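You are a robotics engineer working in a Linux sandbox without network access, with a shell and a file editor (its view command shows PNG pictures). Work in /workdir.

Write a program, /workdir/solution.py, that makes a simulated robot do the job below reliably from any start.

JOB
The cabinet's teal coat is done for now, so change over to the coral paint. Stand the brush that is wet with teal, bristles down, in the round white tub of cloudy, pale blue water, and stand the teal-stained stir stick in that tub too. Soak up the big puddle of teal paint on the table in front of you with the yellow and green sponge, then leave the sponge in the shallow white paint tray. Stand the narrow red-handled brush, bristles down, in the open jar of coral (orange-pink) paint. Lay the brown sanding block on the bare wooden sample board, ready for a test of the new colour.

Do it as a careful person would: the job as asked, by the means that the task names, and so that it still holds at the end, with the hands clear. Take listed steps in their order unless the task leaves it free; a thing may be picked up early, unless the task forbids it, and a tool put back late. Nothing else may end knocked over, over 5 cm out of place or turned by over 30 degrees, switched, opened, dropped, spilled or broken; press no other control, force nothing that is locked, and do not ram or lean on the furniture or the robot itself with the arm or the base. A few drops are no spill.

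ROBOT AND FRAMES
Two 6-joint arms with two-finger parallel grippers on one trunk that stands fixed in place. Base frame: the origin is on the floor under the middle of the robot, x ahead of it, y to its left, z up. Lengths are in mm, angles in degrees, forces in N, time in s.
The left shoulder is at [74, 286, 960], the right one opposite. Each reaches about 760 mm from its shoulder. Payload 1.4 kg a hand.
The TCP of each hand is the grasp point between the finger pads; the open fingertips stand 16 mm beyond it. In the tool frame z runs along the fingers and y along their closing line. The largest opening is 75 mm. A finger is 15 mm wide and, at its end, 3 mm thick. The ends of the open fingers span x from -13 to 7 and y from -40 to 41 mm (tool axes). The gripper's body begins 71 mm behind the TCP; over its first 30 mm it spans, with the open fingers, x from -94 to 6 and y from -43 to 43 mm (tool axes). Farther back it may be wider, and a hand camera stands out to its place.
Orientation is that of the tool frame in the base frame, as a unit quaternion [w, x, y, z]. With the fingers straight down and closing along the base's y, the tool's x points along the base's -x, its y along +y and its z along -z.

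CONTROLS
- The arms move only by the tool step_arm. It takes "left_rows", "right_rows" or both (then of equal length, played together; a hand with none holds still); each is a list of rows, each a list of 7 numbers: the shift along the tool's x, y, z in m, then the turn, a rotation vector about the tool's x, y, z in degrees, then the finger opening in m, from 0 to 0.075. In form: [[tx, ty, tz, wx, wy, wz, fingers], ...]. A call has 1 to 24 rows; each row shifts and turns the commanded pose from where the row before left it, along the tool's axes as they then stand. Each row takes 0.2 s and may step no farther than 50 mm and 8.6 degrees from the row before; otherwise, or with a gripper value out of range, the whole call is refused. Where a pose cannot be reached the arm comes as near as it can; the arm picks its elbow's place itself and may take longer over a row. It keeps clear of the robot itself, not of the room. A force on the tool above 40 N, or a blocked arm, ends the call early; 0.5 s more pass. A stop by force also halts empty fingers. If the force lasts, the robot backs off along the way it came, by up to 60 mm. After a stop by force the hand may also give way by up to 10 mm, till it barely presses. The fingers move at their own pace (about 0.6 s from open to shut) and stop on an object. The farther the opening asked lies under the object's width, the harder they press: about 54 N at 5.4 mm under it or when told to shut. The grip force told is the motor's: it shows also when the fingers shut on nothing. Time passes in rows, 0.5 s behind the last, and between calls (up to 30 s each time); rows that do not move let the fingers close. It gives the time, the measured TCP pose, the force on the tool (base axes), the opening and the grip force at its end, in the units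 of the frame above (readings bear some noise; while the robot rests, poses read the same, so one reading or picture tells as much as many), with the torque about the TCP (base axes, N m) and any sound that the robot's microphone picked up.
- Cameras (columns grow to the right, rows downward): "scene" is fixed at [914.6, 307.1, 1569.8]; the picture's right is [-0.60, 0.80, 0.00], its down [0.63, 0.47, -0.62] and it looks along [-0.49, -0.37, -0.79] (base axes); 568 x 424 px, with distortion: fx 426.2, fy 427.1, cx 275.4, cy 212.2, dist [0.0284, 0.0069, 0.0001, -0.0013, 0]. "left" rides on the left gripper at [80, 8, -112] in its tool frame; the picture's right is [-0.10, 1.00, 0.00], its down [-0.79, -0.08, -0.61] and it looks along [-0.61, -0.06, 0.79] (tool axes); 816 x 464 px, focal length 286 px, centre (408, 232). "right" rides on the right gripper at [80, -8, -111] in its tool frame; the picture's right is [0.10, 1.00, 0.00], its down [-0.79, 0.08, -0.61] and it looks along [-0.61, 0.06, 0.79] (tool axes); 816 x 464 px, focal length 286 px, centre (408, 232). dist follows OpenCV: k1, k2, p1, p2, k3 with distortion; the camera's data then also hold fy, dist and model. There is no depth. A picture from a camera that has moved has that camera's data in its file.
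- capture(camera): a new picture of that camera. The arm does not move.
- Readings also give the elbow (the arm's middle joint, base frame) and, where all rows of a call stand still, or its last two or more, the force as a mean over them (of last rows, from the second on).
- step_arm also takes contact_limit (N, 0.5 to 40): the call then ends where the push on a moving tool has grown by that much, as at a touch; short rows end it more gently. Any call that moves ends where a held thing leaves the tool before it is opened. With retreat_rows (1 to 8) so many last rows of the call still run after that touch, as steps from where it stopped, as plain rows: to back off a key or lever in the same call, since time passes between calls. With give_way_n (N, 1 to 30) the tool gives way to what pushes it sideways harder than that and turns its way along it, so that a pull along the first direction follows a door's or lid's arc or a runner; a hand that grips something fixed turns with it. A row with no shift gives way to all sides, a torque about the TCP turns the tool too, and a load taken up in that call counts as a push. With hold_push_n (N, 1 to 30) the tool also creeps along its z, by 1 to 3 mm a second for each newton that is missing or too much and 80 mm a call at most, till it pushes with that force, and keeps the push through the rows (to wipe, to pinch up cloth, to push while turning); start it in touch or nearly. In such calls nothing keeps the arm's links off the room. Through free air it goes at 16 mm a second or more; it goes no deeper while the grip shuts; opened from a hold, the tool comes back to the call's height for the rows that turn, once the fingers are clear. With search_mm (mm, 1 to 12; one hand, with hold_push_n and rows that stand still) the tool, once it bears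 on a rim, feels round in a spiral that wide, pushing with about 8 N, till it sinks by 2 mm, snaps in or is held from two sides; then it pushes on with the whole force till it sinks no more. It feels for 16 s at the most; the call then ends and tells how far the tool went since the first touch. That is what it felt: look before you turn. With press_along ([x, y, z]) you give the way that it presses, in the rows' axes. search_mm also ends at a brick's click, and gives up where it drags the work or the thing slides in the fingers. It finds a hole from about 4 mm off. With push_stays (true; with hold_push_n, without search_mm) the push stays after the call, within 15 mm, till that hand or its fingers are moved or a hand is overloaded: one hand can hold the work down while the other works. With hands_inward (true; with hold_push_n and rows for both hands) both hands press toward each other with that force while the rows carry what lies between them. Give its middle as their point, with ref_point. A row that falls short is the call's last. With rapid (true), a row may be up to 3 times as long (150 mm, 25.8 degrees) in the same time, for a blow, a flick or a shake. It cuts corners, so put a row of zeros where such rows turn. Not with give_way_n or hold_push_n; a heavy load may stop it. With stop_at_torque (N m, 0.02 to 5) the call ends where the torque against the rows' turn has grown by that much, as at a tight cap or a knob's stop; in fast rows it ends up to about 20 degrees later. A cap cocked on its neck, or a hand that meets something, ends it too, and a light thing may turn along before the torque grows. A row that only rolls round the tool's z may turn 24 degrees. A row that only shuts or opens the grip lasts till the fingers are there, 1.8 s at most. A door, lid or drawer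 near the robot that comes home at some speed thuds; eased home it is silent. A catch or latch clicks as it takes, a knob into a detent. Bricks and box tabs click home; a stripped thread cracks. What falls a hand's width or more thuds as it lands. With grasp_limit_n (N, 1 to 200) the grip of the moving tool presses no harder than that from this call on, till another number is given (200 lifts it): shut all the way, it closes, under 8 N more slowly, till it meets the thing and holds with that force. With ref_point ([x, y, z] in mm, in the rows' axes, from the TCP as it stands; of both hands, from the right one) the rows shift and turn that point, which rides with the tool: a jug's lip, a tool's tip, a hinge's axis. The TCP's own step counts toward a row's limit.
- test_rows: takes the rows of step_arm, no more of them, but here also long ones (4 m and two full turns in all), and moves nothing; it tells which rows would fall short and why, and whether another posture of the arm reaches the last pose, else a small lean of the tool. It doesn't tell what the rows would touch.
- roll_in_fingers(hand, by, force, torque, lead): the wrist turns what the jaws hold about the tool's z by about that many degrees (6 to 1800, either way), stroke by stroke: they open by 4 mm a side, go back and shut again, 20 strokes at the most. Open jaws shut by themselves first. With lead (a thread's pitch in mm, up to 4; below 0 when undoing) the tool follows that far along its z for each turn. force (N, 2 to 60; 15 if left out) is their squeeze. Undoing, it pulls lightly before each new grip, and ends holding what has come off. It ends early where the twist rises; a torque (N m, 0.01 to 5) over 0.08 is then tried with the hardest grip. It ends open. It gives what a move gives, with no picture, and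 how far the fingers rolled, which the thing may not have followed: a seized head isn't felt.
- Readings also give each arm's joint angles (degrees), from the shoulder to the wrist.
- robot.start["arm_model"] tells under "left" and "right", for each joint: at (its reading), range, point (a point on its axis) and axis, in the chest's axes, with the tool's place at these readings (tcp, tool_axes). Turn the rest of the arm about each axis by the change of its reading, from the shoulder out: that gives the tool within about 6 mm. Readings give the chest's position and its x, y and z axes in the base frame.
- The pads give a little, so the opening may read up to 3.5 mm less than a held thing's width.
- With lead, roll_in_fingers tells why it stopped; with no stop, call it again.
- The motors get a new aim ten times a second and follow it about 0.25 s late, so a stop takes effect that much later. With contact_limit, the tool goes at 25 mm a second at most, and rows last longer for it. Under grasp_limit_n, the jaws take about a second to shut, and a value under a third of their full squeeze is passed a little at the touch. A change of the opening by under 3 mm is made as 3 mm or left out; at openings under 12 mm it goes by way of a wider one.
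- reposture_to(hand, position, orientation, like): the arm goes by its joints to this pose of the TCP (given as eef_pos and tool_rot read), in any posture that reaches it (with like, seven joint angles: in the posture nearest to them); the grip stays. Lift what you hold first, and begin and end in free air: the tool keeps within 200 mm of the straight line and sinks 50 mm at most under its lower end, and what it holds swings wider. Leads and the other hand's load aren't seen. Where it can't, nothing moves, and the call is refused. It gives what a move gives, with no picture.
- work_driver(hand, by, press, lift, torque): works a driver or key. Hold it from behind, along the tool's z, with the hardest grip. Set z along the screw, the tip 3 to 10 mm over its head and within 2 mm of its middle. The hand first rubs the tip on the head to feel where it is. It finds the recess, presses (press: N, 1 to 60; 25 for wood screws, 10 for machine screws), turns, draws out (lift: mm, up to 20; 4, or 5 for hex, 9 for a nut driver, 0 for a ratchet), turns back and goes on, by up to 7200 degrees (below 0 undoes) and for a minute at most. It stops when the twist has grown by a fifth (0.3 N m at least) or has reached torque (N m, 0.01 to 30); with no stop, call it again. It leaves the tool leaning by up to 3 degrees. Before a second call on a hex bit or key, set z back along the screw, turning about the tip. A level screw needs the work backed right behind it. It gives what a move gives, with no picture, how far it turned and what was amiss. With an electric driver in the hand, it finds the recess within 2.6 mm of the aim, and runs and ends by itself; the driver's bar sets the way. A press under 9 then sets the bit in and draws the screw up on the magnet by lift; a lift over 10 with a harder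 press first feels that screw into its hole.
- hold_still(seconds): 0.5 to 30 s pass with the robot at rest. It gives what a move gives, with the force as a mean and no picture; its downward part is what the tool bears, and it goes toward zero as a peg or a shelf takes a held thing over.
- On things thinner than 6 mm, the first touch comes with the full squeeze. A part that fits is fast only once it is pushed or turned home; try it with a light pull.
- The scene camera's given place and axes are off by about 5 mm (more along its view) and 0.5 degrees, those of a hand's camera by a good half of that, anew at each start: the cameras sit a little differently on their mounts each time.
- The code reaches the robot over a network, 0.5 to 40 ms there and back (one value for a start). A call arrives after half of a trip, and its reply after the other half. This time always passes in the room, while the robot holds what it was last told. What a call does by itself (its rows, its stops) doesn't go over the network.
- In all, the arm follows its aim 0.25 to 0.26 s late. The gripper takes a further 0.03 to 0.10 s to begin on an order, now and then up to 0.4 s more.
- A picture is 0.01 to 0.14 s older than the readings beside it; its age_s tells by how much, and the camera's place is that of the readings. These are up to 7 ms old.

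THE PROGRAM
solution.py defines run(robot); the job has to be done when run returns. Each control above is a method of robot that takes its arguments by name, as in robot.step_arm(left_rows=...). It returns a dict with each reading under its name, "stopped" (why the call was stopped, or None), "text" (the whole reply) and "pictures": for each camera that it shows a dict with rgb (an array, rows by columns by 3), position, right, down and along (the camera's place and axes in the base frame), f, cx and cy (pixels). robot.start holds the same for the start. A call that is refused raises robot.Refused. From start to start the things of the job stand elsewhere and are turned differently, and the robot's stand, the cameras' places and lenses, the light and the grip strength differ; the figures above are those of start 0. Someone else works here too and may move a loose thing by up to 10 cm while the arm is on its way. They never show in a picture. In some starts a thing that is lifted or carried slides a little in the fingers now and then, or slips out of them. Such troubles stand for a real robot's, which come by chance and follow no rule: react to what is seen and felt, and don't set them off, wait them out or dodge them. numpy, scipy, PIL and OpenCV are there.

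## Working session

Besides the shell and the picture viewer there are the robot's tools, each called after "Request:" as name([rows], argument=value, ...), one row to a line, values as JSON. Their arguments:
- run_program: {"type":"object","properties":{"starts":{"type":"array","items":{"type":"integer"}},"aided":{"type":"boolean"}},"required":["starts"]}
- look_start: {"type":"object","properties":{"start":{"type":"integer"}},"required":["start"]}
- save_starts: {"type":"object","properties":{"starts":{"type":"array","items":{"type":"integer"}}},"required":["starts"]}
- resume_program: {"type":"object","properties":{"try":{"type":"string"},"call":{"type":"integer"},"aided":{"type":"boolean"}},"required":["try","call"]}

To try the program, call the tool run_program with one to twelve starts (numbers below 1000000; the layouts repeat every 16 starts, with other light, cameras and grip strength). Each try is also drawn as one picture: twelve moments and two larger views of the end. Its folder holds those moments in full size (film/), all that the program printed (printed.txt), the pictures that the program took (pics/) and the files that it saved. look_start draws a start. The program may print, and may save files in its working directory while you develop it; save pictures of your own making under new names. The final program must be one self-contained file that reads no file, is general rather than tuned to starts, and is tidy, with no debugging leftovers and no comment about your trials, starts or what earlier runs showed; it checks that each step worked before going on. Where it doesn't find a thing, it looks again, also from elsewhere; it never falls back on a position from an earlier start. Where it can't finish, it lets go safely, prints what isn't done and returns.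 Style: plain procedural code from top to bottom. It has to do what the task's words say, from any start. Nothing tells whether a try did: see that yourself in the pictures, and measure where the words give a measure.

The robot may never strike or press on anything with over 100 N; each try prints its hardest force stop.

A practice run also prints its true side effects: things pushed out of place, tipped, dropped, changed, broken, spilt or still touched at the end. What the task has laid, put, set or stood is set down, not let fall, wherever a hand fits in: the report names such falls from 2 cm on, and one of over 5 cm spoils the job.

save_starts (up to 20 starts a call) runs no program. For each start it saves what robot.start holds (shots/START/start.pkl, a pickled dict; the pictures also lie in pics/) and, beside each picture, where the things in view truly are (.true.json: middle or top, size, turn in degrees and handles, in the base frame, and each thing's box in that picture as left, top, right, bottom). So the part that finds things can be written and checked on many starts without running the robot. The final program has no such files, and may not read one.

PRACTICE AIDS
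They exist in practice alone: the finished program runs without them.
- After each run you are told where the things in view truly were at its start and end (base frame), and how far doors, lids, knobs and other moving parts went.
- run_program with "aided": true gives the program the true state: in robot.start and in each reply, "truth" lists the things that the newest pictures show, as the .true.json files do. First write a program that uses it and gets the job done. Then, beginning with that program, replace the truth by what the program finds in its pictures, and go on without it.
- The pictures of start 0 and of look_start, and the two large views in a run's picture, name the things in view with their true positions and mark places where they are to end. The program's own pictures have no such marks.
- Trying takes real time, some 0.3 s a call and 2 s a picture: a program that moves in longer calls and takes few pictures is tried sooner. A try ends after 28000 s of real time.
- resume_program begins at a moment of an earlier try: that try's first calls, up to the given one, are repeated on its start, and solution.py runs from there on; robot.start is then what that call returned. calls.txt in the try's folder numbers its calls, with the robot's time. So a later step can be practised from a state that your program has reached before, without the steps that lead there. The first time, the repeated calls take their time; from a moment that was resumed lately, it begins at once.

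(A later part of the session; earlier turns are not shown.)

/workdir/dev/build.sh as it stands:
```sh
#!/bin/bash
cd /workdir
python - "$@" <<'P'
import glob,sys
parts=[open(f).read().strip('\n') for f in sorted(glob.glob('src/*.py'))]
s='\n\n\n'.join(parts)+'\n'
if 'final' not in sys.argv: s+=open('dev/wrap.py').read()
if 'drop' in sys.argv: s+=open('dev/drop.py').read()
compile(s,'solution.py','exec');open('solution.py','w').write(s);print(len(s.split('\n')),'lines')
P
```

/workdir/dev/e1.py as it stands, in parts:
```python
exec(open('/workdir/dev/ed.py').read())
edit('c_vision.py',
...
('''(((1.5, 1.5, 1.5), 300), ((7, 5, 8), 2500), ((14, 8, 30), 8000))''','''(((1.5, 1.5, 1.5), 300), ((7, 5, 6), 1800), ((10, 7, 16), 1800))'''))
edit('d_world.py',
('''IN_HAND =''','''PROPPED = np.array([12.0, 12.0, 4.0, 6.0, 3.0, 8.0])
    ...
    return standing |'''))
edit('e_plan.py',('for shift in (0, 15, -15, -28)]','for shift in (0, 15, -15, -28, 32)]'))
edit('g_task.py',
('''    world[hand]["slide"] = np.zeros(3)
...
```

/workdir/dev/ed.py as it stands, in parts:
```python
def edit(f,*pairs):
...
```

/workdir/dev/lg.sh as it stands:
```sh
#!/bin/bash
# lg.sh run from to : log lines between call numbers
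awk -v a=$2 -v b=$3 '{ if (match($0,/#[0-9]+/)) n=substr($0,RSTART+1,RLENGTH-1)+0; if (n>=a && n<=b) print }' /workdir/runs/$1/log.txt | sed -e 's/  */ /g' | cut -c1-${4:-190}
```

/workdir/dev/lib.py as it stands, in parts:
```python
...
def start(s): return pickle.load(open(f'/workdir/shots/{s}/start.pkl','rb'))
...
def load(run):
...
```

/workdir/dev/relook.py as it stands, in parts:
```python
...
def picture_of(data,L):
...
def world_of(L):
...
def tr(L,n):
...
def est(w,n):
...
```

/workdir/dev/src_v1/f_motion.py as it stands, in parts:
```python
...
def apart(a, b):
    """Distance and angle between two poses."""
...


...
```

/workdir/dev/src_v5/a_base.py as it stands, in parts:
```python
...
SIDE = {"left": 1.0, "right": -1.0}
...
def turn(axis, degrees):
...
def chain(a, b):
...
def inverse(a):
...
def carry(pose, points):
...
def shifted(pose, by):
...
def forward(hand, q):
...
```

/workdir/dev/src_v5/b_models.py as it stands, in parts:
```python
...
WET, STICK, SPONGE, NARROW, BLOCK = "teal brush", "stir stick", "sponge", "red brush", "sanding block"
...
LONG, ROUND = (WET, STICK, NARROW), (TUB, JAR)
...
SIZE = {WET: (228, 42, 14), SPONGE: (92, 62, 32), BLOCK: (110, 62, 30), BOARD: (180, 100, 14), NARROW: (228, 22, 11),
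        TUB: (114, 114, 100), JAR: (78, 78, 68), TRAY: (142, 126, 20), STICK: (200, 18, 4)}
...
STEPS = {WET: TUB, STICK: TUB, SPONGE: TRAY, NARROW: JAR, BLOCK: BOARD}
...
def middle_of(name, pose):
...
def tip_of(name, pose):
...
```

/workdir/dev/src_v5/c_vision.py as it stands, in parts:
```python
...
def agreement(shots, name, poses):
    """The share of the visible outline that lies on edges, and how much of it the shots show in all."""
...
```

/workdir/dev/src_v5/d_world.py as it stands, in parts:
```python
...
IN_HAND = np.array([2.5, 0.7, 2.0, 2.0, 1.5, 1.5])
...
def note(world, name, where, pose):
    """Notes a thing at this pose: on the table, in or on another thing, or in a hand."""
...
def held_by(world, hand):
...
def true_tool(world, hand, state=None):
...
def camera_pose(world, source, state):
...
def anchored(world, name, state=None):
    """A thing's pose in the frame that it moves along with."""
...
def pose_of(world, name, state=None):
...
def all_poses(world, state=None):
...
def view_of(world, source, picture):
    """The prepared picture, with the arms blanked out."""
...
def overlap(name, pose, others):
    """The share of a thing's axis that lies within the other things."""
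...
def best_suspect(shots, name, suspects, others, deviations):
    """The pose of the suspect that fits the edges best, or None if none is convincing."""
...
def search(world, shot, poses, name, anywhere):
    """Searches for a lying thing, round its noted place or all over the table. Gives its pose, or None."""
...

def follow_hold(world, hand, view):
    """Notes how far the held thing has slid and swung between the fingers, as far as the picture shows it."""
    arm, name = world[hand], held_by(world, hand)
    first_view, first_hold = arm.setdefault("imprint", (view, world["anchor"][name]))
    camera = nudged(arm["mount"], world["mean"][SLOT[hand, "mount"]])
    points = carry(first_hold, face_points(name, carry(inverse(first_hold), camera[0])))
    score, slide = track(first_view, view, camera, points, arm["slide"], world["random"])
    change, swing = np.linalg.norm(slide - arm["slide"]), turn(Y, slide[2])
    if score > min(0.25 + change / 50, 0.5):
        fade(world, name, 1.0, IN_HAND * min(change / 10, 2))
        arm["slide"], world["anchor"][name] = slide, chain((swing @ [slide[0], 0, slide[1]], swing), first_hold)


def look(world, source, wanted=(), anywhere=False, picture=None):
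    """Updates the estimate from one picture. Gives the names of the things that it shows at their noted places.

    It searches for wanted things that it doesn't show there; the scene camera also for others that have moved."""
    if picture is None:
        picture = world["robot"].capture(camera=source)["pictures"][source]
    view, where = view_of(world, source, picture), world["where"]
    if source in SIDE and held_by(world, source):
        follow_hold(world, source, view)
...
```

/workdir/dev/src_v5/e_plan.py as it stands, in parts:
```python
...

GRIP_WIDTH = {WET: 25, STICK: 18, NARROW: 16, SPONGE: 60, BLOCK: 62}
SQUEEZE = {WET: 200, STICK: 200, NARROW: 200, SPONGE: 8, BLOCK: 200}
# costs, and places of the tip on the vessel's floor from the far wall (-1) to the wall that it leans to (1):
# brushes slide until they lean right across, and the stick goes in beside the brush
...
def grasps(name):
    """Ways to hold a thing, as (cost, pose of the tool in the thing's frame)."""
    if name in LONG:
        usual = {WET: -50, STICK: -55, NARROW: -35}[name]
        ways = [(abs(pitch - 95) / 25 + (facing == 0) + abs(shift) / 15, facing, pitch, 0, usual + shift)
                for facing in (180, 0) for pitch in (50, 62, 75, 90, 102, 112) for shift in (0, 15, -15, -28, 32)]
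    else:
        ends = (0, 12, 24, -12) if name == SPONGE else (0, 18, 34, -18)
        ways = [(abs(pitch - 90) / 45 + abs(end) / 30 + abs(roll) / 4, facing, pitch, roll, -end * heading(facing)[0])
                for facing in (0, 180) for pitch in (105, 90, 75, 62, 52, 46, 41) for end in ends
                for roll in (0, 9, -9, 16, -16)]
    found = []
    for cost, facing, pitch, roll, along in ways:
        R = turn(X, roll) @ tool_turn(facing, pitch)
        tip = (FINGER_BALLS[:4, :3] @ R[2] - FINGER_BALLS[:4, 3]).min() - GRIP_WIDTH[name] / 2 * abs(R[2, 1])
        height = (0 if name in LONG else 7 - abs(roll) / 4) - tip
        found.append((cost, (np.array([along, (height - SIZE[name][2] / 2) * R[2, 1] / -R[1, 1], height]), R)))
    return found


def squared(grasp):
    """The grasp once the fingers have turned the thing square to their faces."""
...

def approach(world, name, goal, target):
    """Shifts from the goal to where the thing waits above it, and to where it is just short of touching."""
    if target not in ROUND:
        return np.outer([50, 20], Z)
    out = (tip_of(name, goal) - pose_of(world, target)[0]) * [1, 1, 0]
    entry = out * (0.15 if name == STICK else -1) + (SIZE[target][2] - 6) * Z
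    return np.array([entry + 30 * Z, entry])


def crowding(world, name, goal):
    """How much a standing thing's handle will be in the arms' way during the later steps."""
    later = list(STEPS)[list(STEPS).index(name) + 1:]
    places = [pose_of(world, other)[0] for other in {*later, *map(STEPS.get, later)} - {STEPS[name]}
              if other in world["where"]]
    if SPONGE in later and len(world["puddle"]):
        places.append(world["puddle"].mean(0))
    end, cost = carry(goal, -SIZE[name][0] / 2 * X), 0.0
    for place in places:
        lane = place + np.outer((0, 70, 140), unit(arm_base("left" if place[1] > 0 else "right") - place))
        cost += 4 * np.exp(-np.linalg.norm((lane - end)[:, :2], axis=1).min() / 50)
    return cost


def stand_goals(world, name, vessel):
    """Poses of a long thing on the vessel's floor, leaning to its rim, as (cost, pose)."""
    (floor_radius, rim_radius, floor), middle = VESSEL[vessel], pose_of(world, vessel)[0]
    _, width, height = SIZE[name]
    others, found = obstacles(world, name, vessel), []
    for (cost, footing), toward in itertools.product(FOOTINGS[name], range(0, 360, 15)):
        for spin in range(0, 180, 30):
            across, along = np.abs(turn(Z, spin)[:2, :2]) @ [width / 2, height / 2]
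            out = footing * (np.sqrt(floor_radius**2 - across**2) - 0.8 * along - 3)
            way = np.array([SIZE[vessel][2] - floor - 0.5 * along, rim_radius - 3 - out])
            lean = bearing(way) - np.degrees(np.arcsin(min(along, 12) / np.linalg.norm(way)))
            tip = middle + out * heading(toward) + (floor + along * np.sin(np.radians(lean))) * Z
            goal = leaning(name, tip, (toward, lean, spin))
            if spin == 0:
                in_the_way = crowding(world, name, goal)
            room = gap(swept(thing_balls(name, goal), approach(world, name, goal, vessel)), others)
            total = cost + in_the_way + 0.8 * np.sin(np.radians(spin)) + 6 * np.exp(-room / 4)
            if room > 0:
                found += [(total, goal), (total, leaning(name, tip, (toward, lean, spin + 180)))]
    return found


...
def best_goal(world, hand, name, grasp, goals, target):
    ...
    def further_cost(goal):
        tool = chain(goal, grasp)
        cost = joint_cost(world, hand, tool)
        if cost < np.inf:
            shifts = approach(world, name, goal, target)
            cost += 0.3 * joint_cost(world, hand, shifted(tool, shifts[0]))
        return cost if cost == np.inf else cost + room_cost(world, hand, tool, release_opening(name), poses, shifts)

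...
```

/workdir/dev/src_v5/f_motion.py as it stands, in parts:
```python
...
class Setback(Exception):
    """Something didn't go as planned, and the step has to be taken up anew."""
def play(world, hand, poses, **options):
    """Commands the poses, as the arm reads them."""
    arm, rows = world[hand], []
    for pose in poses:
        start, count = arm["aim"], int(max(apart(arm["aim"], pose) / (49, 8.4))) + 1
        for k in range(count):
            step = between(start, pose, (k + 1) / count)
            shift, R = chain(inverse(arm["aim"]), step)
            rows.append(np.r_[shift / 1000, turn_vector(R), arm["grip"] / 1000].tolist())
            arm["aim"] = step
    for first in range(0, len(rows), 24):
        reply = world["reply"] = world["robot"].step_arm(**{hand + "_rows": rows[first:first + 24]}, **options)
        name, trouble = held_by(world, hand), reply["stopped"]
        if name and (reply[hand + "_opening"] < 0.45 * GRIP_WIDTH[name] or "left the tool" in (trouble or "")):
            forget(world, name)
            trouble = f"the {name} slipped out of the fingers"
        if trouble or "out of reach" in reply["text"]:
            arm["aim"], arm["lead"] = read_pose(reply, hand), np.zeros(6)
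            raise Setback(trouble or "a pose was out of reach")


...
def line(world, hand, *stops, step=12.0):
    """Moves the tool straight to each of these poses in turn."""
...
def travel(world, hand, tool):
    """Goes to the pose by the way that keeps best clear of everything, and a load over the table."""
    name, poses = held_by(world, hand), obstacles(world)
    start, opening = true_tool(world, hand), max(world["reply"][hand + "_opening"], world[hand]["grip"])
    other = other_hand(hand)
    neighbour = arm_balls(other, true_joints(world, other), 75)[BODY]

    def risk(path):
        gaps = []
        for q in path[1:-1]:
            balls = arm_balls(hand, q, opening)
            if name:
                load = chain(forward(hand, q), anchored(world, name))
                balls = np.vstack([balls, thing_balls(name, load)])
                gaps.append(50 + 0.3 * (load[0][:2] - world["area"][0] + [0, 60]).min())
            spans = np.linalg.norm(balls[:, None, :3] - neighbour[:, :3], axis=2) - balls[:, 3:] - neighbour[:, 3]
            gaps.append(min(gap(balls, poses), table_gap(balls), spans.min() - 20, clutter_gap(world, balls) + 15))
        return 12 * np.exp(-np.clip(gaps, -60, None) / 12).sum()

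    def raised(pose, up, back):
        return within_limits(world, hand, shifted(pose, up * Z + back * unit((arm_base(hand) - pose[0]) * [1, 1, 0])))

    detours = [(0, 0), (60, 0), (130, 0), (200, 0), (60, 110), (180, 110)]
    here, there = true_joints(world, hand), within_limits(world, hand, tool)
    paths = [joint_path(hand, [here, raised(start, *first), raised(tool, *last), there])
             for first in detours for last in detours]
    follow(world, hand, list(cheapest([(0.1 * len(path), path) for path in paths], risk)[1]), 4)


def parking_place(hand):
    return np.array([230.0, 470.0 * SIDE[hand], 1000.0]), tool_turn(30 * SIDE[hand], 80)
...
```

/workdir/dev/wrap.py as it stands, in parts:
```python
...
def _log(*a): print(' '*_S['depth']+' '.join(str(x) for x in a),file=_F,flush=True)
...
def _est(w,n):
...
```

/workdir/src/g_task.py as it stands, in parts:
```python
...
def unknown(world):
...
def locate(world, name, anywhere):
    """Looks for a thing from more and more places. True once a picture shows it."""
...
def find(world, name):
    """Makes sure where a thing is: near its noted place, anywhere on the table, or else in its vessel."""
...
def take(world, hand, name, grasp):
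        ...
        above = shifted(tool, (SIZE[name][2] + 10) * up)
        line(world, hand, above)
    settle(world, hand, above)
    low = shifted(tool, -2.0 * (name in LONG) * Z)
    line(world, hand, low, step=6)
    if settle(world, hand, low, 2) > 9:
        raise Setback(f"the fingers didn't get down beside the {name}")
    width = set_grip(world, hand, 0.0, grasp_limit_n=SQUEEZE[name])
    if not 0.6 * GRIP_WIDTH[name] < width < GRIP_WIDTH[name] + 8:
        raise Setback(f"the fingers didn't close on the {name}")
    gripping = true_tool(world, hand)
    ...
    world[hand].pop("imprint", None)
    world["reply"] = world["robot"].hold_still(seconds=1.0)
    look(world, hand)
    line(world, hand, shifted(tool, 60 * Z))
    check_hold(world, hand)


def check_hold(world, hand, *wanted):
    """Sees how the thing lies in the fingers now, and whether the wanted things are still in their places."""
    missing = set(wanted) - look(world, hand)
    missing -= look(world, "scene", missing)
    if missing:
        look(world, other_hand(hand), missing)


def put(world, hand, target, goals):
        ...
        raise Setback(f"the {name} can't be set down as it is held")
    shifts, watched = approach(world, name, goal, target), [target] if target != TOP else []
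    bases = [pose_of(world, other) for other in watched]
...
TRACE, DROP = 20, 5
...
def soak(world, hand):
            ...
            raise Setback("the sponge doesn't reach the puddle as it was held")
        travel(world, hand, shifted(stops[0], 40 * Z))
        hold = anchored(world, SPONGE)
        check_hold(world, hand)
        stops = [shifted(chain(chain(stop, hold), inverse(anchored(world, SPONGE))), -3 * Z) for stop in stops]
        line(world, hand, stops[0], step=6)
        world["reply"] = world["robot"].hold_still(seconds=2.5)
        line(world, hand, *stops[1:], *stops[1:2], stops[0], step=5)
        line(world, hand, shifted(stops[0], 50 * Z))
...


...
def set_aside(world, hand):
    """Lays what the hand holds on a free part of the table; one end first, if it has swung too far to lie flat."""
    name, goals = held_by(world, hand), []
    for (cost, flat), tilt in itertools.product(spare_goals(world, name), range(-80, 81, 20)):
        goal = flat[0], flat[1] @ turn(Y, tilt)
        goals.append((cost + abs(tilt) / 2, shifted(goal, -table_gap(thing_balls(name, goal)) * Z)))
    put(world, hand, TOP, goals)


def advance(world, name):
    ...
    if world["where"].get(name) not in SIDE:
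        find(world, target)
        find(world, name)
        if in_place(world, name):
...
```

```bash
cd /workdir; python - <<'E'
import re,glob,numpy as np
e=[]
for f in glob.glob('runs/01[4-7]_*/log.txt'):
    for l in open(f):
        m=re.search(r'#(\d+) .*travel .* err \[(.*?)\]',l)
        if m: e.append((round(np.linalg.norm(np.array(m[2].split(),float)),1),f[5:17],m[1]))
print(len(e),sorted(e)[-12:])
E
cat > /tmp/e.py <<'E'
exec(open('/workdir/dev/ed.py').read())
edit('e_plan.py',
('''GRIP_WIDTH = {WET: 25, STICK: 18, NARROW: 16, SPONGE: 60, BLOCK: 62}
''','''GRIP_WIDTH = {WET: 25, STICK: 18, NARROW: 16, SPONGE: 60, BLOCK: 62}
LEAST_WIDTH = {WET: 7, STICK: 8, NARROW: 5, SPONGE: 32, BLOCK: 38}
'''),
('''        height = (0 if name in LONG else 7 - abs(roll) / 4) - tip
''','''        height = max({SPONGE: 7, BLOCK: 4}.get(name, 0) - abs(roll) / 4, 0) - tip
'''),
(('def approach(','def crowding'),'''def carrying_height(name, grasp):
    """How far above its place a thing is carried; a squat one that is held by one end needs room to swing down."""
    return 105 if name not in LONG and abs(grasp[0][0]) > 15 else 55


def way_into(world, name, goal, vessel):
    """Shifts from the goal to where a long thing waits above the vessel, and to where its tip is at the rim."""
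    out = (tip_of(name, goal) - pose_of(world, vessel)[0]) * [1, 1, 0]
    entry = out * (0.15 if name == STICK else -1) + (SIZE[vessel][2] - 6) * Z
    return np.array([entry + 30 * Z, entry])


def approach(world, name, grasp, goal, target):
    """Shifts from the goal to where the thing waits above it, and to where it is just short of touching."""
    return way_into(world, name, goal, target) if target in ROUND else np.outer([carrying_height(name, grasp), 20], Z)


'''),
('approach(world, name, goal, vessel)), others)','way_into(world, name, goal, vessel)), others)'),
('shifts = approach(world, name, goal, target)','shifts = approach(world, name, grasp, goal, target)'))
edit('f_motion.py',
('< 0.45 * GRIP_WIDTH[name] or','< LEAST_WIDTH[name] or'),
('''risk)[1]), 4)
''','''risk)[1]), 4)
    if apart(true_tool(world, hand), forward(hand, there))[0] > 20:
        raise Setback(f"the {hand} hand was held up on its way")
'''))
edit('d_world.py',
('''def follow_hold(world, hand, view):''','''def note_hold(world, name, hand, pose):
    """Notes a thing at this pose in the hand; the next picture is the one that slides are measured against."""
    note(world, name, hand, pose)
    world[hand].update(slide=np.zeros(3), imprint=None)


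def follow_hold(world, hand, view):'''),
('''    first_view, first_hold = arm.setdefault("imprint", (view, world["anchor"][name]))
''','''    first_view, first_hold = arm["imprint"] = arm["imprint"] or (view, world["anchor"][name])
'''),
('''    if score > min(0.25 + change / 50, 0.5):
''','''    arm["tracked"] = score > min(0.25 + change / 50, 0.5)
    if arm["tracked"]:
'''),
('''def look(world, source,''','''def search_hanging(world, hand):
    """Notes the held squat thing as hanging from the fingertips by one end, if the last two shots show it so."""
    name, tool = held_by(world, hand), true_tool(world, hand)
    pose, (length, _, height) = pose_of(world, name), SIZE[name]
    end = np.sign(carry(inverse(pose), tool[0])[0])
    R = Rotation.align_vectors([pose[1][:, 1], end * Z], [Y, X])[0].as_matrix()
    suspects = [(0.35, (carry(tool, 10 * Z) - R @ [end * (length / 2 - depth), 0, height * level], R))
                for depth in (3, 15, 27) for level in (0.3, 0.7)]
    others = {other: at for other, at in all_poses(world).items() if other != name}
    found = best_suspect(world["shots"][-2:], name, [(0.55, pose), *suspects], others, 3 * IN_HAND)
    if found is not None and apart(found, pose)[1] > 30:
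        note_hold(world, name, hand, found)


def look(world, source,'''))
edit('g_task.py',
(('    if not 0.6 * GRIP_WIDTH[name] < width','    world["reply"] = world["robot"].hold_still(seconds=1.0)'),
'''    if not LEAST_WIDTH[name] < width < GRIP_WIDTH[name] + 8:
        raise Setback(f"the fingers didn't close on the {name}")
    gripping = true_tool(world, hand)
    pose = chain(gripping, inverse(squared(chain(inverse(pose_of(world, name)), gripping))))
    if width < SIZE[name][2] - 1:
        # a brush that lies on its edge
        pose = chain(pose, (np.array([0, SIZE[name][2] / 2, SIZE[name][1] / 2 - 2]), turn(X, 90)))
    note_hold(world, name, hand, pose)
    world["lifted"].add(name)
'''),
('''    line(world, hand, shifted(tool, 60 * Z))
    check_hold''','''    line(world, hand, shifted(tool, (carrying_height(name, grasp) + 5) * Z))
    check_hold'''),
('''    missing -= look(world, "scene", missing)
''','''    missing -= look(world, "scene", missing)
    if held_by(world, hand) not in LONG and not world[hand]["tracked"]:
        search_hanging(world, hand)
'''),
('''    shifts, watched = approach(world, name, goal, target),''','''    shifts, watched = approach(world, name, inverse(hold), goal, target),'''),
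('''        travel(world, hand, shifted(stops[0], 40 * Z))
        hold = anchored(world, SPONGE)
        check_hold(world, hand)
''','''        hold = anchored(world, SPONGE)
        travel(world, hand, shifted(stops[0], (carrying_height(SPONGE, inverse(hold)) - 15) * Z))
        check_hold(world, hand)
        if apart(anchored(world, SPONGE), hold)[1] > 15:
            raise Setback("the sponge has swung in the fingers")
'''),
('''    name, goals = held_by(world, hand), []
''','''    name, goals = held_by(world, hand), []
    on_edge = abs(anchored(world, name)[1][1, 2]) > 0.7
'''),
('flat[1] @ turn(Y, tilt)\n','flat[1] @ turn(Y, tilt) @ turn(X, 90 * on_edge)\n'),
('''        find(world, target)
''','''        for fallen in world["lifted"].intersection(unknown(world)):
            world["snags"] = []
            locate(world, fallen, True)
        find(world, target)
'''))
E
python /tmp/e.py; grep -n 'imprint' -r src dev/wrap.py | cut -c1-140; dev/build.sh; cat dev/relook.py | head -30
```

```text
797 [(np.float64(7.3), '017_start119', '108'), (np.float64(7.4), '017_start116', '248'), (np.float64(7.7), '015_start18/', '195'), (np.float64(7.9), '016_start100', '66'), (np.float64(8.1), '015_start31/', '73'), (np.float64(8.4), '014_start14/', '135'), (np.float64(10.2), '016_start110', '153'), (np.float64(12.0), '015_start31/', '33'), (np.float64(12.2), '014_start14/', '22'), (np.float64(14.5), '016_start100', '151'), (np.float64(28.1), '017_start121', '293'), (np.float64(60.1), '017_start121', '298')]
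src/d_world.py:264:    world[hand].update(slide=np.zeros(3), imprint=None)
src/d_world.py:270:    first_view, first_hold = arm["imprint"] = arm["imprint"] or (view, world["anchor"][name])
dev/wrap.py:40:        if name=='look': _S['grades']={};before=_copy.deepcopy({k:v for k,v in w.items() if k not in('robot','shots','clutter
1857 lines
"""relook.py RUN call [out.png]: replays the look made at that call, and draws it."""
import sys
exec(open('/workdir/dev/lib.py').read())
def picture_of(data,L):
    st,calls,looks=data
    return st['pictures'][L['src']] if L['start'] else calls[L['n']-1][2]['pictures'][L['src']]
def world_of(L):
    import copy
    w=copy.deepcopy(L['before']);w['reply']=L['reply'];w['shots']=[];w.setdefault('lifted',set())
    for h in SIDE: w[h].setdefault('slide',np.zeros(3))
    return w
def tr(L,n):
    t=L['truth'].get(n)
    return t and 'TRUE c%s yaw %s tilt %s'%([round(x) for x in t['centre']],t.get('yaw'),t.get('tilt'))
def est(w,n):
    if n not in w['where']: return 'unknown'
    p=pose_of(w,n);return 'EST %s c%s yaw %.0f tilt %.0f'%(w['where'][n],[round(x) for x in middle_of(n,p)],bearing(p[1][:,0]),np.degrees(np.arccos(np.clip(p[1][2,2],-1,1))))
if __name__=='__main__':
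    data=load(sys.argv[1]);ims=[]
    for n in sys.argv[2].split(','):
        L=[l for l in data[2] if l['n']==int(n)][-1];w=world_of(L);pic=picture_of(data,L)
        t=time.time();r=look(w,L['src'],L['wanted'],L.get('anywhere',False),pic);w['grades']={k:agreement(w['shots'][-1:],k,all_poses(w)) for k in w['where']};print(n,L['src'],L['wanted'],'%.1fs'%(time.time()-t),' '.join('%s %.2f/%.1f'%(k[:3]+k[-1],*g) for k,g in w['grades'].items() if g[1]>.1))
        for k in L['wanted']: print('   ',k,est(w,k),tr(L,k))
        im=draw(pic,w['shots'][-1][0],camera_pose(w,L['src'],w['mean']),all_poses(w),sc=2 if L['src']=='scene' else 1.4)
        ims.append(cv2.copyMakeBorder(im,0,0,0,1143-im.shape[1],0))
    cv2.imwrite('/workdir/dev/v.png',np.vstack(ims))
```

```bash
cd /workdir; dev/lg.sh 016_start100 150 153 150; dev/lg.sh 015_start31 33 35 150; cat > dev/t_hang.py <<'E'
exec(open('/workdir/dev/relook.py').read().split("if __name__")[0])
for run in sys.argv[1:]:
    data=load(run);looks=data[2];out=[]
    for A,B in zip(looks,looks[1:]):
        if A['src'] in SIDE and B['src']=='scene' and B['n']==A['n']+1:
            h=A['src'];n=next((k for k,v in A['before']['where'].items() if v==h),None)
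            if n in (SPONGE,BLOCK):
                w=world_of(B);w.update(B['after']);w['reply']=B['reply']
                w['shots']=[(view_of(w,L['src'],picture_of(data,L)),camera_pose(w,L['src'],w['mean'])) for L in (A,B)]
                p=pose_of(w,n);a0=agreement(w['shots'],n,all_poses(w));t0=time.time();search_hanging(w,h)
                if apart(p,pose_of(w,n))[1]>20: print(run,A['n'],n,'HANG',est(w,n),tr(B,n),agreement(w['shots'],n,all_poses(w)),a0)
                else: out.append('%.2f'%a0[0])
    print(run,*out)
E
export OMP_NUM_THREADS=1; python dev/t_hang.py 017_start121 $(cd runs; ls -d 016_*) 015_start18 015_start25 015_start26 017_start127
```

```text
 #151 t281 travel left to [569. 22. 941.] err [ -3.2 0.7 -14.1] 1.5deg op 15
 track 0.78 [ 0.1 -0.4 0.2]
 #152 t281 look left spoe 1.00/0.2 tubb 1.00/0.3 tray 0.91/0.5
 ~ red brush EST left c[562, 41, 896] yaw 121 tilt 50 TRUE c[573, 33, 896] yaw 120.0 tilt 50 z [806.0, 987.0]
 #153 t281 look scene spoe 0.94/0.9 sank 1.00/1.0 samd 1.00/1.0 redh 0.87/0.9 tubb 0.82/0.6 corr 0.97/0.9 tray 0.99/0.8
 ~ coral jar EST table c[526, 97, 754] yaw 0 tilt 0 TRUE c[535, 92, 754] yaw 78.0 tilt 0 z [720.0, 788.0]
 #33 t73 travel right to [646. 21. 984.] err [ -1.5 -1.1 -11.9] 1.4deg op 20
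 track 0.50 [ 0. -0.3 -0.3]
 #34 t73 look right samd 1.00/0.8
 ~ teal brush EST right c[640, 5, 937] yaw -121 tilt 59 TRUE c[646, 18, 936] yaw -116.0 tilt 61 z [833.0, 1040.0]
 #35 t73 look scene teah 0.50/0.7 spoe 0.99/1.0 sank 1.00/1.0 samd 1.00/1.0 redh 1.00/1.0 tubb 0.92/0.9 corr 1.00/0.8 tray 1.00/0.8 stik 0.87/0.7
 ~ tub EST table c[610, -50, 770] yaw 0 tilt 0 TRUE c[618, -40, 770] yaw 175.0 tilt 0 z [720.0, 820.0]
017_start121 299 sanding block HANG EST left c[558, 212, 782] yaw 167 tilt 86 TRUE c[555, 217, 780] yaw 167.0 tilt 87 (np.float64(0.990909090909091), np.float64(1.4864864864864864)) (np.float64(0.045871559633027525), np.float64(1.4729729729729728))
017_start121 304 sanding block HANG EST left c[560, 213, 781] yaw 155 tilt 89 TRUE c[557, 220, 780] yaw 151.0 tilt 90 (np.float64(0.9813084112149533), np.float64(1.445945945945946)) (np.float64(0.03669724770642202), np.float64(1.4729729729729728))
017_start121 0.58 0.47 0.31 0.45 0.47 0.91 0.88 0.03
016_start100 0.66 0.71 0.46 0.16 0.64 0.84 0.82 0.82
016_start101 0.53 0.24 0.36 0.21 0.43 1.00 0.98 0.97
016_start102 0.64 0.61 0.45 0.54 0.43 0.81 0.73 0.73
016_start103 0.68 0.39 0.07 0.17 0.46 0.92 0.93 0.82
016_start108 0.60 0.53 0.53 0.41 0.51 0.51 0.51 0.86 0.61 0.72
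016_start110 0.51 0.48 0.50 0.52 0.49 0.48 0.32 0.16 0.94 0.73 0.71
016_start96 0.68 0.48 0.55 0.32 0.28 0.91 0.78 0.89
016_start97 0.89 0.82 0.82 0.61 0.59 0.54 0.49 0.35 0.81 0.81 0.93
016_start98 0.46 0.37 0.39 0.32 0.26 0.30 0.53 0.50
016_start99 0.51 0.54 0.27 0.44 0.39 0.80 0.79 0.69
015_start18 0.33 0.43 0.45 0.50 0.56 0.84 0.51 0.53
015_start25 0.27 0.45 0.32 0.30 0.32 0.88 0.89 0.78
015_start26 0.51 0.57 0.38 0.31 0.44 0.85 0.81 0.76
017_start127 0.78 0.38 0.50 0.49 0.47 0.89 0.83 0.83
```

```bash
cd /workdir; cat > /tmp/t.py <<'E'
exec(open('/workdir/dev/relook.py').read().split("if __name__")[0])
data=load('017_start121');looks=data[2]
A,B=[[l for l in looks if l['n']==n][0] for n in (294,295)]
w=world_of(B);w.update(B['after']);w['reply']=B['reply']
w['shots']=[(view_of(w,L['src'],picture_of(data,L)),camera_pose(w,L['src'],w['mean'])) for L in (A,B)]
_f=fit_alone
def fit_alone(shots,n,p,o,d):
    r=_f(shots,n,p,o,d);print(middle_of(n,p),'->',middle_of(n,r[2]),round(r[0],2),round(r[1],2),overlap(n,r[2],o),apart(p,r[2]));return r
search_hanging(w,'left');print(tr(B,BLOCK),true_tool(w,'left')[0])
E
export OMP_NUM_THREADS=1; python /tmp/t.py; for r in runs/016_* runs/015_start2[3-7]; do echo $(basename $r) $(grep '~ sponge EST right' $r/log.txt | sed -E 's/.*EST right c\[[-0-9]+, [-0-9]+, ([0-9]+)\].*TRUE c\[[-0-9]+, [-0-9]+, ([0-9]+)\].*/\1 \2/' | awk '{printf "%d ", $1-$2}'); done
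```

```text
[699.1 261.1 827.1] -> [694.6 261.9 825.3] 0.02 1.31 0.0 [4.1 3.8]
[676.2 257.9 770.2] -> [656.1 254.3 773.9] 0.57 1.42 0.0 [20.7  0.5]
[664.3 255.9 770.2] -> [655.9 254.3 774. ] 0.55 1.42 0.0 [9.3 0.6]
[676.2 257.8 782.2] -> [655.8 254.5 777.6] 0.57 1.42 0.0 [21.2  2.8]
[664.4 255.8 782.2] -> [656.  254.3 774. ] 0.57 1.42 0.0 [11.9  0.7]
[676.2 257.6 794.2] -> [655.7 254.5 792.7] 0.54 1.36 0.0 [20.8  3.5]
[664.4 255.7 794.2] -> [655.4 254.5 786.5] 0.57 1.41 0.0 [11.8  4.2]
TRUE c[657, 259, 775] yaw 164.0 tilt 89 [663.9 255.3 829.8]
016_start100 -1 -1 -1 -4 -3 -1
016_start101 0 0 3 3 3 2
016_start102 -1 -1 -2 -2 1 1
016_start103 0 0 -4 -7 -4 1
016_start108 0 -1 0 -2 -1 -1 -1 -1
016_start110 -2 -3 -2 -1 1 0 0 2 0 3
016_start96 0 -1 -2 -2 -3 -2
016_start97 -1 -1 -1 -1 0 -1 -1 0 0 3
016_start98 0 -1 -2 5 2 1
016_start99 -1 -1 -1 -6 -2 0
015_start23 0 -1 -3 2 0 0
015_start24 0 -1 -3 -3 0 1
015_start25 -1 -3 -1 -1 0 0
015_start26 0 0 1 2 3 1
015_start27 0 0 0 2 2 2
```

```bash
cd /workdir; cat > /tmp/e.py <<'E'
exec(open('/workdir/dev/ed.py').read())
edit('d_world.py',('suspects = [(0.35, (carry','suspects = [(0.47, (carry'),('[(0.55, pose), *suspects]','[(0.7, pose), *suspects]'))
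edit('g_task.py',
('''        stops = [shifted(chain(chain(stop, hold), inverse(anchored(world, SPONGE))), -3 * Z) for stop in stops]
''','''        depth = min(3 * world["wipes"], 9)
        stops = [shifted(chain(chain(stop, hold), inverse(anchored(world, SPONGE))), -depth * Z) for stop in stops]
'''))
E
python /tmp/e.py; export OMP_NUM_THREADS=1; python dev/t_hang.py 017_start121 $(cd runs; ls -d 016_*) 015_start18 015_start25 015_start26 017_start127 017_start112 017_start120 | grep HANG | cut -c1-150
cat > dev/drop.py <<'E'


# ---- practice: own drops, to try the recovery
_follow=follow;_D={'done':set()}
def follow(w,hand,path,rest):
    n=held_by(w,hand)
    if 'rng' not in _D:
        _D['rng']=np.random.default_rng(int(w['robot'].start['pictures']['scene']['rgb'].sum())%100000)
        _D['mode']={x:_D['rng'].choice(['lift','carry','none'] if x in (WET,STICK) else ['carry'] if x==NARROW else ['loose','loose','carry']) for x in STEPS};_log('!!MODES',_D['mode'])
    if n and n not in _D['done']:
        caller=_sys._getframe(1).f_code.co_name;m=_D['mode'][n]
        if m in('lift','loose') and caller=='line' or m=='carry' and caller=='travel':
            k=int(len(path)*(_D['rng'].uniform(.55,1) if m!='carry' else _D['rng'].uniform(.1,.35)))
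            _follow(w,hand,path[:max(k,1)],0);_D['done'].add(n)
            _log('!!DROP',n,m,_est(w,n))
            op=w['reply'][hand+'_opening']/1000
            if m=='loose': w['robot'].step_arm(**{hand+'_rows':[[0,0,0,0,0,0,op+(.0032 if n==BLOCK else .009)],[0,0,0,0,0,0,0.],[0,0,0,0,0,0,0.]]})
            else: w['robot'].step_arm(**{hand+'_rows':[[0,0,0,0,0,0,.075]]*3+[[0,0,0,0,0,0,0.]]*3})
            play(w,hand,[w[hand]['aim']]*2)
            _log('!!STILL HELD')
            return _follow(w,hand,path[k-1:],rest)
    return _follow(w,hand,path,rest)
E
dev/build.sh drop
```

```text
017_start121 294 sanding block HANG EST left c[656, 254, 774] yaw -160 tilt 90 TRUE c[657, 259, 775] yaw 164.0 tilt 89 (np.float64(0.5714285714285714)
017_start121 299 sanding block HANG EST left c[558, 212, 782] yaw 167 tilt 86 TRUE c[555, 217, 780] yaw 167.0 tilt 87 (np.float64(0.990909090909091), 
017_start121 304 sanding block HANG EST left c[560, 213, 781] yaw 155 tilt 89 TRUE c[557, 220, 780] yaw 151.0 tilt 90 (np.float64(0.9813084112149533),
1880 lines
```

Request:
run_program(starts=[130,133,138,146,136,143,137,149], aided=true)

```text
start 130: the program ran to its end; ended at 511 s after 286 calls; force stops 0; side effects: none; picture: runs/019_start130/film.png
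truly, at the start (base frame, mm): wet paint brush middle [450.0, -238.0, 727.0], turned -90.0 degrees; brush water tub middle [680.0, -22.0, 770.0], turned 70.0 degrees; used stir stick middle [511.0, -337.0, 722.0], turned 81.0 degrees; wax sponge middle [594.0, -224.0, 736.0]; white paint tray middle [731.0, -267.0, 730.0], turned -86.0 degrees; sanding block middle [559.0, 344.0, 735.0], turned -102.0 degrees; bare sample board middle [770.0, 189.0, 727.0], turned 108.0 degrees; narrow paint brush middle [509.0, 155.0, 725.0], turned 174.0 degrees; coral paint jar middle [515.0, 24.0, 754.0], turned -129.0 degrees
truly, at the end (base frame, mm): wet paint brush middle [710.0, -49.0, 814.0], turned 136.0 degrees; brush water tub middle [680.0, -22.0, 770.0], turned 70.0 degrees; used stir stick middle [648.0, -57.0, 814.0], turned 32.0 degrees; wax sponge middle [733.0, -265.0, 740.0]; white paint tray middle [731.0, -267.0, 730.0], turned -86.0 degrees; sanding block middle [764.0, 220.0, 749.0], turned -172.0 degrees; bare sample board middle [770.0, 189.0, 727.0], turned 108.0 degrees; narrow paint brush middle [526.0, -22.0, 811.0], turned 104.0 degrees; coral paint jar middle [515.0, 24.0, 754.0], turned -129.0 degrees
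truly, parts that move: hair dryer switch slides from 0 (shut) to 26 (open) mm: -0 at the start, -0 to -0 on the way, -0 at the end
Setback: the teal brush slipped out of the fingers
Setback: the red brush slipped out of the fingers
Setback: the sanding block slipped out of the fingers

start 133: the program ran to its end; ended at 520 s after 305 calls; force stops 0; side effects: none; picture: runs/019_start133/film.png
truly, at the start (base frame, mm): wet paint brush middle [450.0, -238.0, 727.0], turned -90.0 degrees; brush water tub middle [660.0, -100.0, 770.0], turned -90.0 degrees; used stir stick middle [521.0, -309.0, 722.0], turned -104.0 degrees; wax sponge middle [611.0, -307.0, 736.0]; white paint tray middle [734.0, -263.0, 730.0], turned 94.0 degrees; sanding block middle [547.0, 149.0, 735.0], turned 0.0 degrees; bare sample board middle [760.0, 204.0, 727.0], turned 0.0 degrees; narrow paint brush middle [419.0, 173.0, 725.0], turned -105.0 degrees; coral paint jar middle [669.0, 24.0, 754.0], turned -177.0 degrees
truly, at the end (base frame, mm): wet paint brush middle [702.0, -116.0, 820.0], turned 158.0 degrees; brush water tub middle [660.0, -100.0, 770.0], turned -90.0 degrees; used stir stick middle [650.0, -144.0, 824.0], turned 73.0 degrees; wax sponge middle [739.0, -262.0, 740.0]; white paint tray middle [735.0, -263.0, 730.0], turned 94.0 degrees; sanding block middle [731.0, 214.0, 749.0], turned -10.0 degrees; bare sample board middle [760.0, 204.0, 727.0], turned 0.0 degrees; narrow paint brush middle [672.0, -33.0, 817.0], turned 92.0 degrees; coral paint jar middle [669.0, 24.0, 754.0], turned -177.0 degrees
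truly, parts that move: hair dryer switch slides from 0 (shut) to 26 (open) mm: -0 at the start, -0 to -0 on the way, -0 at the end
Setback: the teal brush slipped out of the fingers
Setback: the red brush slipped out of the fingers
Setback: the sanding block slipped out of the fingers

start 138: the program ran to its end; ended at 554 s after 329 calls; force stops 0; side effects: none; picture: runs/019_start138/film.png
truly, at the start (base frame, mm): wet paint brush middle [450.0, -238.0, 727.0], turned -90.0 degrees; brush water tub middle [711.0, -98.0, 770.0], turned 176.0 degrees; used stir stick middle [479.0, -405.0, 722.0], turned 10.0 degrees; wax sponge middle [586.0, -277.0, 736.0]; white paint tray middle [720.0, -240.0, 730.0], turned -90.0 degrees; sanding block middle [552.0, 328.0, 735.0], turned -177.0 degrees; bare sample board middle [773.0, 225.0, 727.0], turned -13.0 degrees; narrow paint brush middle [421.0, 106.0, 725.0], turned 80.0 degrees; coral paint jar middle [681.0, 23.0, 754.0], turned 89.0 degrees
truly, at the end (base frame, mm): wet paint brush middle [668.0, -84.0, 824.0], turned -18.0 degrees; brush water tub middle [711.0, -98.0, 770.0], turned 176.0 degrees; used stir stick middle [671.0, -121.0, 812.0], turned 35.0 degrees; wax sponge middle [723.0, -240.0, 740.0]; white paint tray middle [721.0, -240.0, 730.0], turned -90.0 degrees; sanding block middle [747.0, 224.0, 749.0], turned 178.0 degrees; bare sample board middle [773.0, 225.0, 727.0], turned -13.0 degrees; narrow paint brush middle [697.0, -23.0, 811.0], turned 108.0 degrees; coral paint jar middle [681.0, 23.0, 754.0], turned 89.0 degrees
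truly, parts that move: hair dryer switch slides from 0 (shut) to 26 (open) mm: -0 at the start, -0 to -0 on the way, -0 at the end
Setback: the stir stick slipped out of the fingers
Setback: the sponge slipped out of the fingers
Setback: the red brush slipped out of the fingers
Setback: the sanding block slipped out of the fingers

start 146: the program ran to its end; ended at 595 s after 339 calls; force stops 0; side effects: none; picture: runs/019_start146/film.png
truly, at the start (base frame, mm): wet paint brush middle [450.0, -238.0, 727.0], turned -90.0 degrees; brush water tub middle [680.0, -22.0, 770.0], turned 70.0 degrees; used stir stick middle [511.0, -337.0, 722.0], turned 81.0 degrees; wax sponge middle [594.0, -224.0, 736.0]; white paint tray middle [731.0, -267.0, 730.0], turned -86.0 degrees; sanding block middle [559.0, 344.0, 735.0], turned -102.0 degrees; bare sample board middle [770.0, 189.0, 727.0], turned 108.0 degrees; narrow paint brush middle [509.0, 155.0, 725.0], turned 174.0 degrees; coral paint jar middle [515.0, 24.0, 754.0], turned -129.0 degrees
truly, at the end (base frame, mm): wet paint brush middle [712.0, -54.0, 824.0], turned 134.0 degrees; brush water tub middle [680.0, -22.0, 770.0], turned 70.0 degrees; used stir stick middle [651.0, -50.0, 806.0], turned 10.0 degrees; wax sponge middle [735.0, -266.0, 740.0]; white paint tray middle [731.0, -267.0, 730.0], turned -86.0 degrees; sanding block middle [762.0, 219.0, 749.0], turned 178.0 degrees; bare sample board middle [770.0, 189.0, 727.0], turned 108.0 degrees; narrow paint brush middle [523.0, -24.0, 811.0], turned 99.0 degrees; coral paint jar middle [515.0, 24.0, 754.0], turned -129.0 degrees
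truly, parts that move: hair dryer switch slides from 0 (shut) to 26 (open) mm: -0 at the start, -0 to -0 on the way, -0 at the end
Setback: the teal brush slipped out of the fingers
Setback: the teal brush slipped out of the fingers
Setback: the sponge slipped out of the fingers
Setback: the red brush slipped out of the fingers
Setback: the red brush slipped out of the fingers
Setback: the sanding block slipped out of the fingers

start 136: the program ran to its end; ended at 498 s after 308 calls; force stops 0; side effects: none; picture: runs/019_start136/film.png
truly, at the start (base frame, mm): wet paint brush middle [389.0, -289.0, 727.0], turned 88.0 degrees; brush water tub middle [631.0, -75.0, 770.0], turned 86.0 degrees; used stir stick middle [480.0, -280.0, 722.0], turned -90.0 degrees; wax sponge middle [544.0, -258.0, 736.0]; white paint tray middle [670.0, -240.0, 730.0], turned -90.0 degrees; sanding block middle [507.0, 271.0, 735.0], turned 157.0 degrees; bare sample board middle [703.0, 177.0, 727.0], turned -170.0 degrees; narrow paint brush middle [410.0, 246.0, 725.0], turned -93.0 degrees; coral paint jar middle [446.0, 50.0, 754.0], turned -43.0 degrees
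truly, at the end (base frame, mm): wet paint brush middle [632.0, -33.0, 818.0], turned -91.0 degrees; brush water tub middle [631.0, -75.0, 770.0], turned 86.0 degrees; used stir stick middle [677.0, -76.0, 812.0], turned 163.0 degrees; wax sponge middle [675.0, -241.0, 740.0]; white paint tray middle [671.0, -239.0, 730.0], turned -90.0 degrees; sanding block middle [692.0, 173.0, 749.0], turned -170.0 degrees; bare sample board middle [703.0, 177.0, 727.0], turned -170.0 degrees; narrow paint brush middle [461.0, 7.0, 810.0], turned 109.0 degrees; coral paint jar middle [446.0, 50.0, 754.0], turned -43.0 degrees; coral paint jar lid middle [450.0, 750.0, 727.0], turned -90.0 degrees
truly, parts that move: hair dryer switch slides from 0 (shut) to 26 (open) mm: -0 at the start, -0 to -0 on the way, -0 at the end
Setback: the teal brush slipped out of the fingers
Setback: the stir stick slipped out of the fingers
Setback: the red brush slipped out of the fingers
Setback: the sanding block slipped out of the fingers

start 143: the program ran to its end; ended at 515 s after 324 calls; force stops 0; side effects: none; picture: runs/019_start143/film.png
truly, at the start (base frame, mm): wet paint brush middle [400.0, -188.0, 727.0], turned -90.0 degrees; brush water tub middle [618.0, -40.0, 770.0], turned 175.0 degrees; used stir stick middle [480.0, -230.0, 722.0], turned -90.0 degrees; wax sponge middle [540.0, -208.0, 736.0]; white paint tray middle [676.0, -213.0, 730.0], turned 2.0 degrees; sanding block middle [409.0, 178.0, 735.0], turned 0.0 degrees; bare sample board middle [642.0, 277.0, 727.0], turned 125.0 degrees; narrow paint brush middle [372.0, 334.0, 725.0], turned -106.0 degrees; coral paint jar middle [459.0, 59.0, 754.0], turned 178.0 degrees
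truly, at the end (base frame, mm): wet paint brush middle [630.0, 1.0, 819.0], turned -107.0 degrees; brush water tub middle [618.0, -40.0, 770.0], turned 175.0 degrees; used stir stick middle [663.0, -35.0, 810.0], turned -173.0 degrees; wax sponge middle [676.0, -213.0, 740.0]; white paint tray middle [676.0, -213.0, 730.0], turned 2.0 degrees; sanding block middle [645.0, 273.0, 749.0], turned -45.0 degrees; bare sample board middle [642.0, 277.0, 727.0], turned 125.0 degrees; narrow paint brush middle [469.0, 12.0, 810.0], turned 102.0 degrees; coral paint jar middle [459.0, 59.0, 754.0], turned 178.0 degrees
truly, parts that move: hair dryer switch slides from 0 (shut) to 26 (open) mm: -0 at the start, -0 to -0 on the way, -0 at the end
Setback: the teal brush slipped out of the fingers
Setback: the stir stick slipped out of the fingers
Setback: the sponge slipped out of the fingers
Setback: the red brush slipped out of the fingers
Setback: the sanding block slipped out of the fingers

start 137: the program ran to its end; ended at 438 s after 268 calls; force stops 0; side effects: none; picture: runs/019_start137/film.png
truly, at the start (base frame, mm): wet paint brush middle [383.0, -190.0, 727.0], turned -83.0 degrees; brush water tub middle [610.0, -50.0, 770.0], turned -90.0 degrees; used stir stick middle [483.0, -248.0, 722.0], turned -91.0 degrees; wax sponge middle [546.0, -266.0, 736.0]; white paint tray middle [675.0, -216.0, 730.0], turned -87.0 degrees; sanding block middle [494.0, 265.0, 735.0], turned 128.0 degrees; bare sample board middle [683.0, 261.0, 727.0], turned 11.0 degrees; narrow paint brush middle [398.0, 221.0, 725.0], turned -90.0 degrees; coral paint jar middle [619.0, 83.0, 754.0], turned 142.0 degrees
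truly, at the end (base frame, mm): wet paint brush middle [649.0, -69.0, 819.0], turned 154.0 degrees; brush water tub middle [610.0, -50.0, 770.0], turned -90.0 degrees; used stir stick middle [583.0, -87.0, 810.0], turned 27.0 degrees; wax sponge middle [676.0, -217.0, 740.0]; white paint tray middle [675.0, -216.0, 730.0], turned -87.0 degrees; sanding block middle [672.0, 263.0, 749.0], turned -168.0 degrees; bare sample board middle [683.0, 261.0, 727.0], turned 11.0 degrees; narrow paint brush middle [610.0, 37.0, 811.0], turned 79.0 degrees; coral paint jar middle [619.0, 83.0, 754.0], turned 142.0 degrees
truly, parts that move: hair dryer switch slides from 0 (shut) to 26 (open) mm: -0 at the start, -0 to -0 on the way, -0 at the end
Setback: the red brush slipped out of the fingers
Setback: the sanding block slipped out of the fingers

start 149: the program ran to its end; ended at 874 s after 518 calls; force stops 0; side effects: stir stick was dropped, not set down; picture: runs/019_start149/film.png
truly, at the start (base frame, mm): wet paint brush middle [450.0, -238.0, 727.0], turned -90.0 degrees; brush water tub middle [660.0, -100.0, 770.0], turned -90.0 degrees; used stir stick middle [521.0, -309.0, 722.0], turned -104.0 degrees; wax sponge middle [611.0, -307.0, 736.0]; white paint tray middle [734.0, -263.0, 730.0], turned 94.0 degrees; sanding block middle [547.0, 149.0, 735.0], turned 0.0 degrees; bare sample board middle [760.0, 204.0, 727.0], turned 0.0 degrees; narrow paint brush middle [419.0, 173.0, 725.0], turned -105.0 degrees; coral paint jar middle [669.0, 24.0, 754.0], turned -177.0 degrees
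truly, at the end (base frame, mm): wet paint brush middle [693.0, -131.0, 824.0], turned 132.0 degrees; brush water tub middle [660.0, -100.0, 770.0], turned -90.0 degrees; used stir stick middle [437.0, -312.0, 729.0], turned -106.0 degrees; wax sponge middle [740.0, -259.0, 740.0]; white paint tray middle [736.0, -263.0, 730.0], turned 94.0 degrees; sanding block middle [730.0, 213.0, 749.0], turned 0.0 degrees; bare sample board middle [760.0, 204.0, 727.0], turned 0.0 degrees; narrow paint brush middle [661.0, -27.0, 812.0], turned 80.0 degrees; coral paint jar middle [669.0, 24.0, 754.0], turned -177.0 degrees
truly, parts that move: hair dryer switch slides from 0 (shut) to 26 (open) mm: -0 at the start, -0 to -0 on the way, -0 at the end
Setback: the teal brush slipped out of the fingers
Setback: the stir stick slipped out of the fingers
Setback: the stir stick isn't where it was
Setback: the stir stick isn't where it was
Setback: the stir stick isn't where it was
Setback: the stir stick isn't where it was
Setback: the stir stick isn't where it was
Setback: the stir stick isn't where it was
Setback: the stir stick isn't where it was
Setback: the stir stick isn't where it was
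Setback: the red brush needs another grasp
Setback: the red brush slipped out of the fingers
Setback: the sanding block slipped out of the fingers
Setback: the stir stick isn't where it was
Setback: the stir stick isn't where it was
Setback: the stir stick isn't where it was
Setback: the stir stick isn't where it was
Not done: the stir stick isn't at the tub.
```

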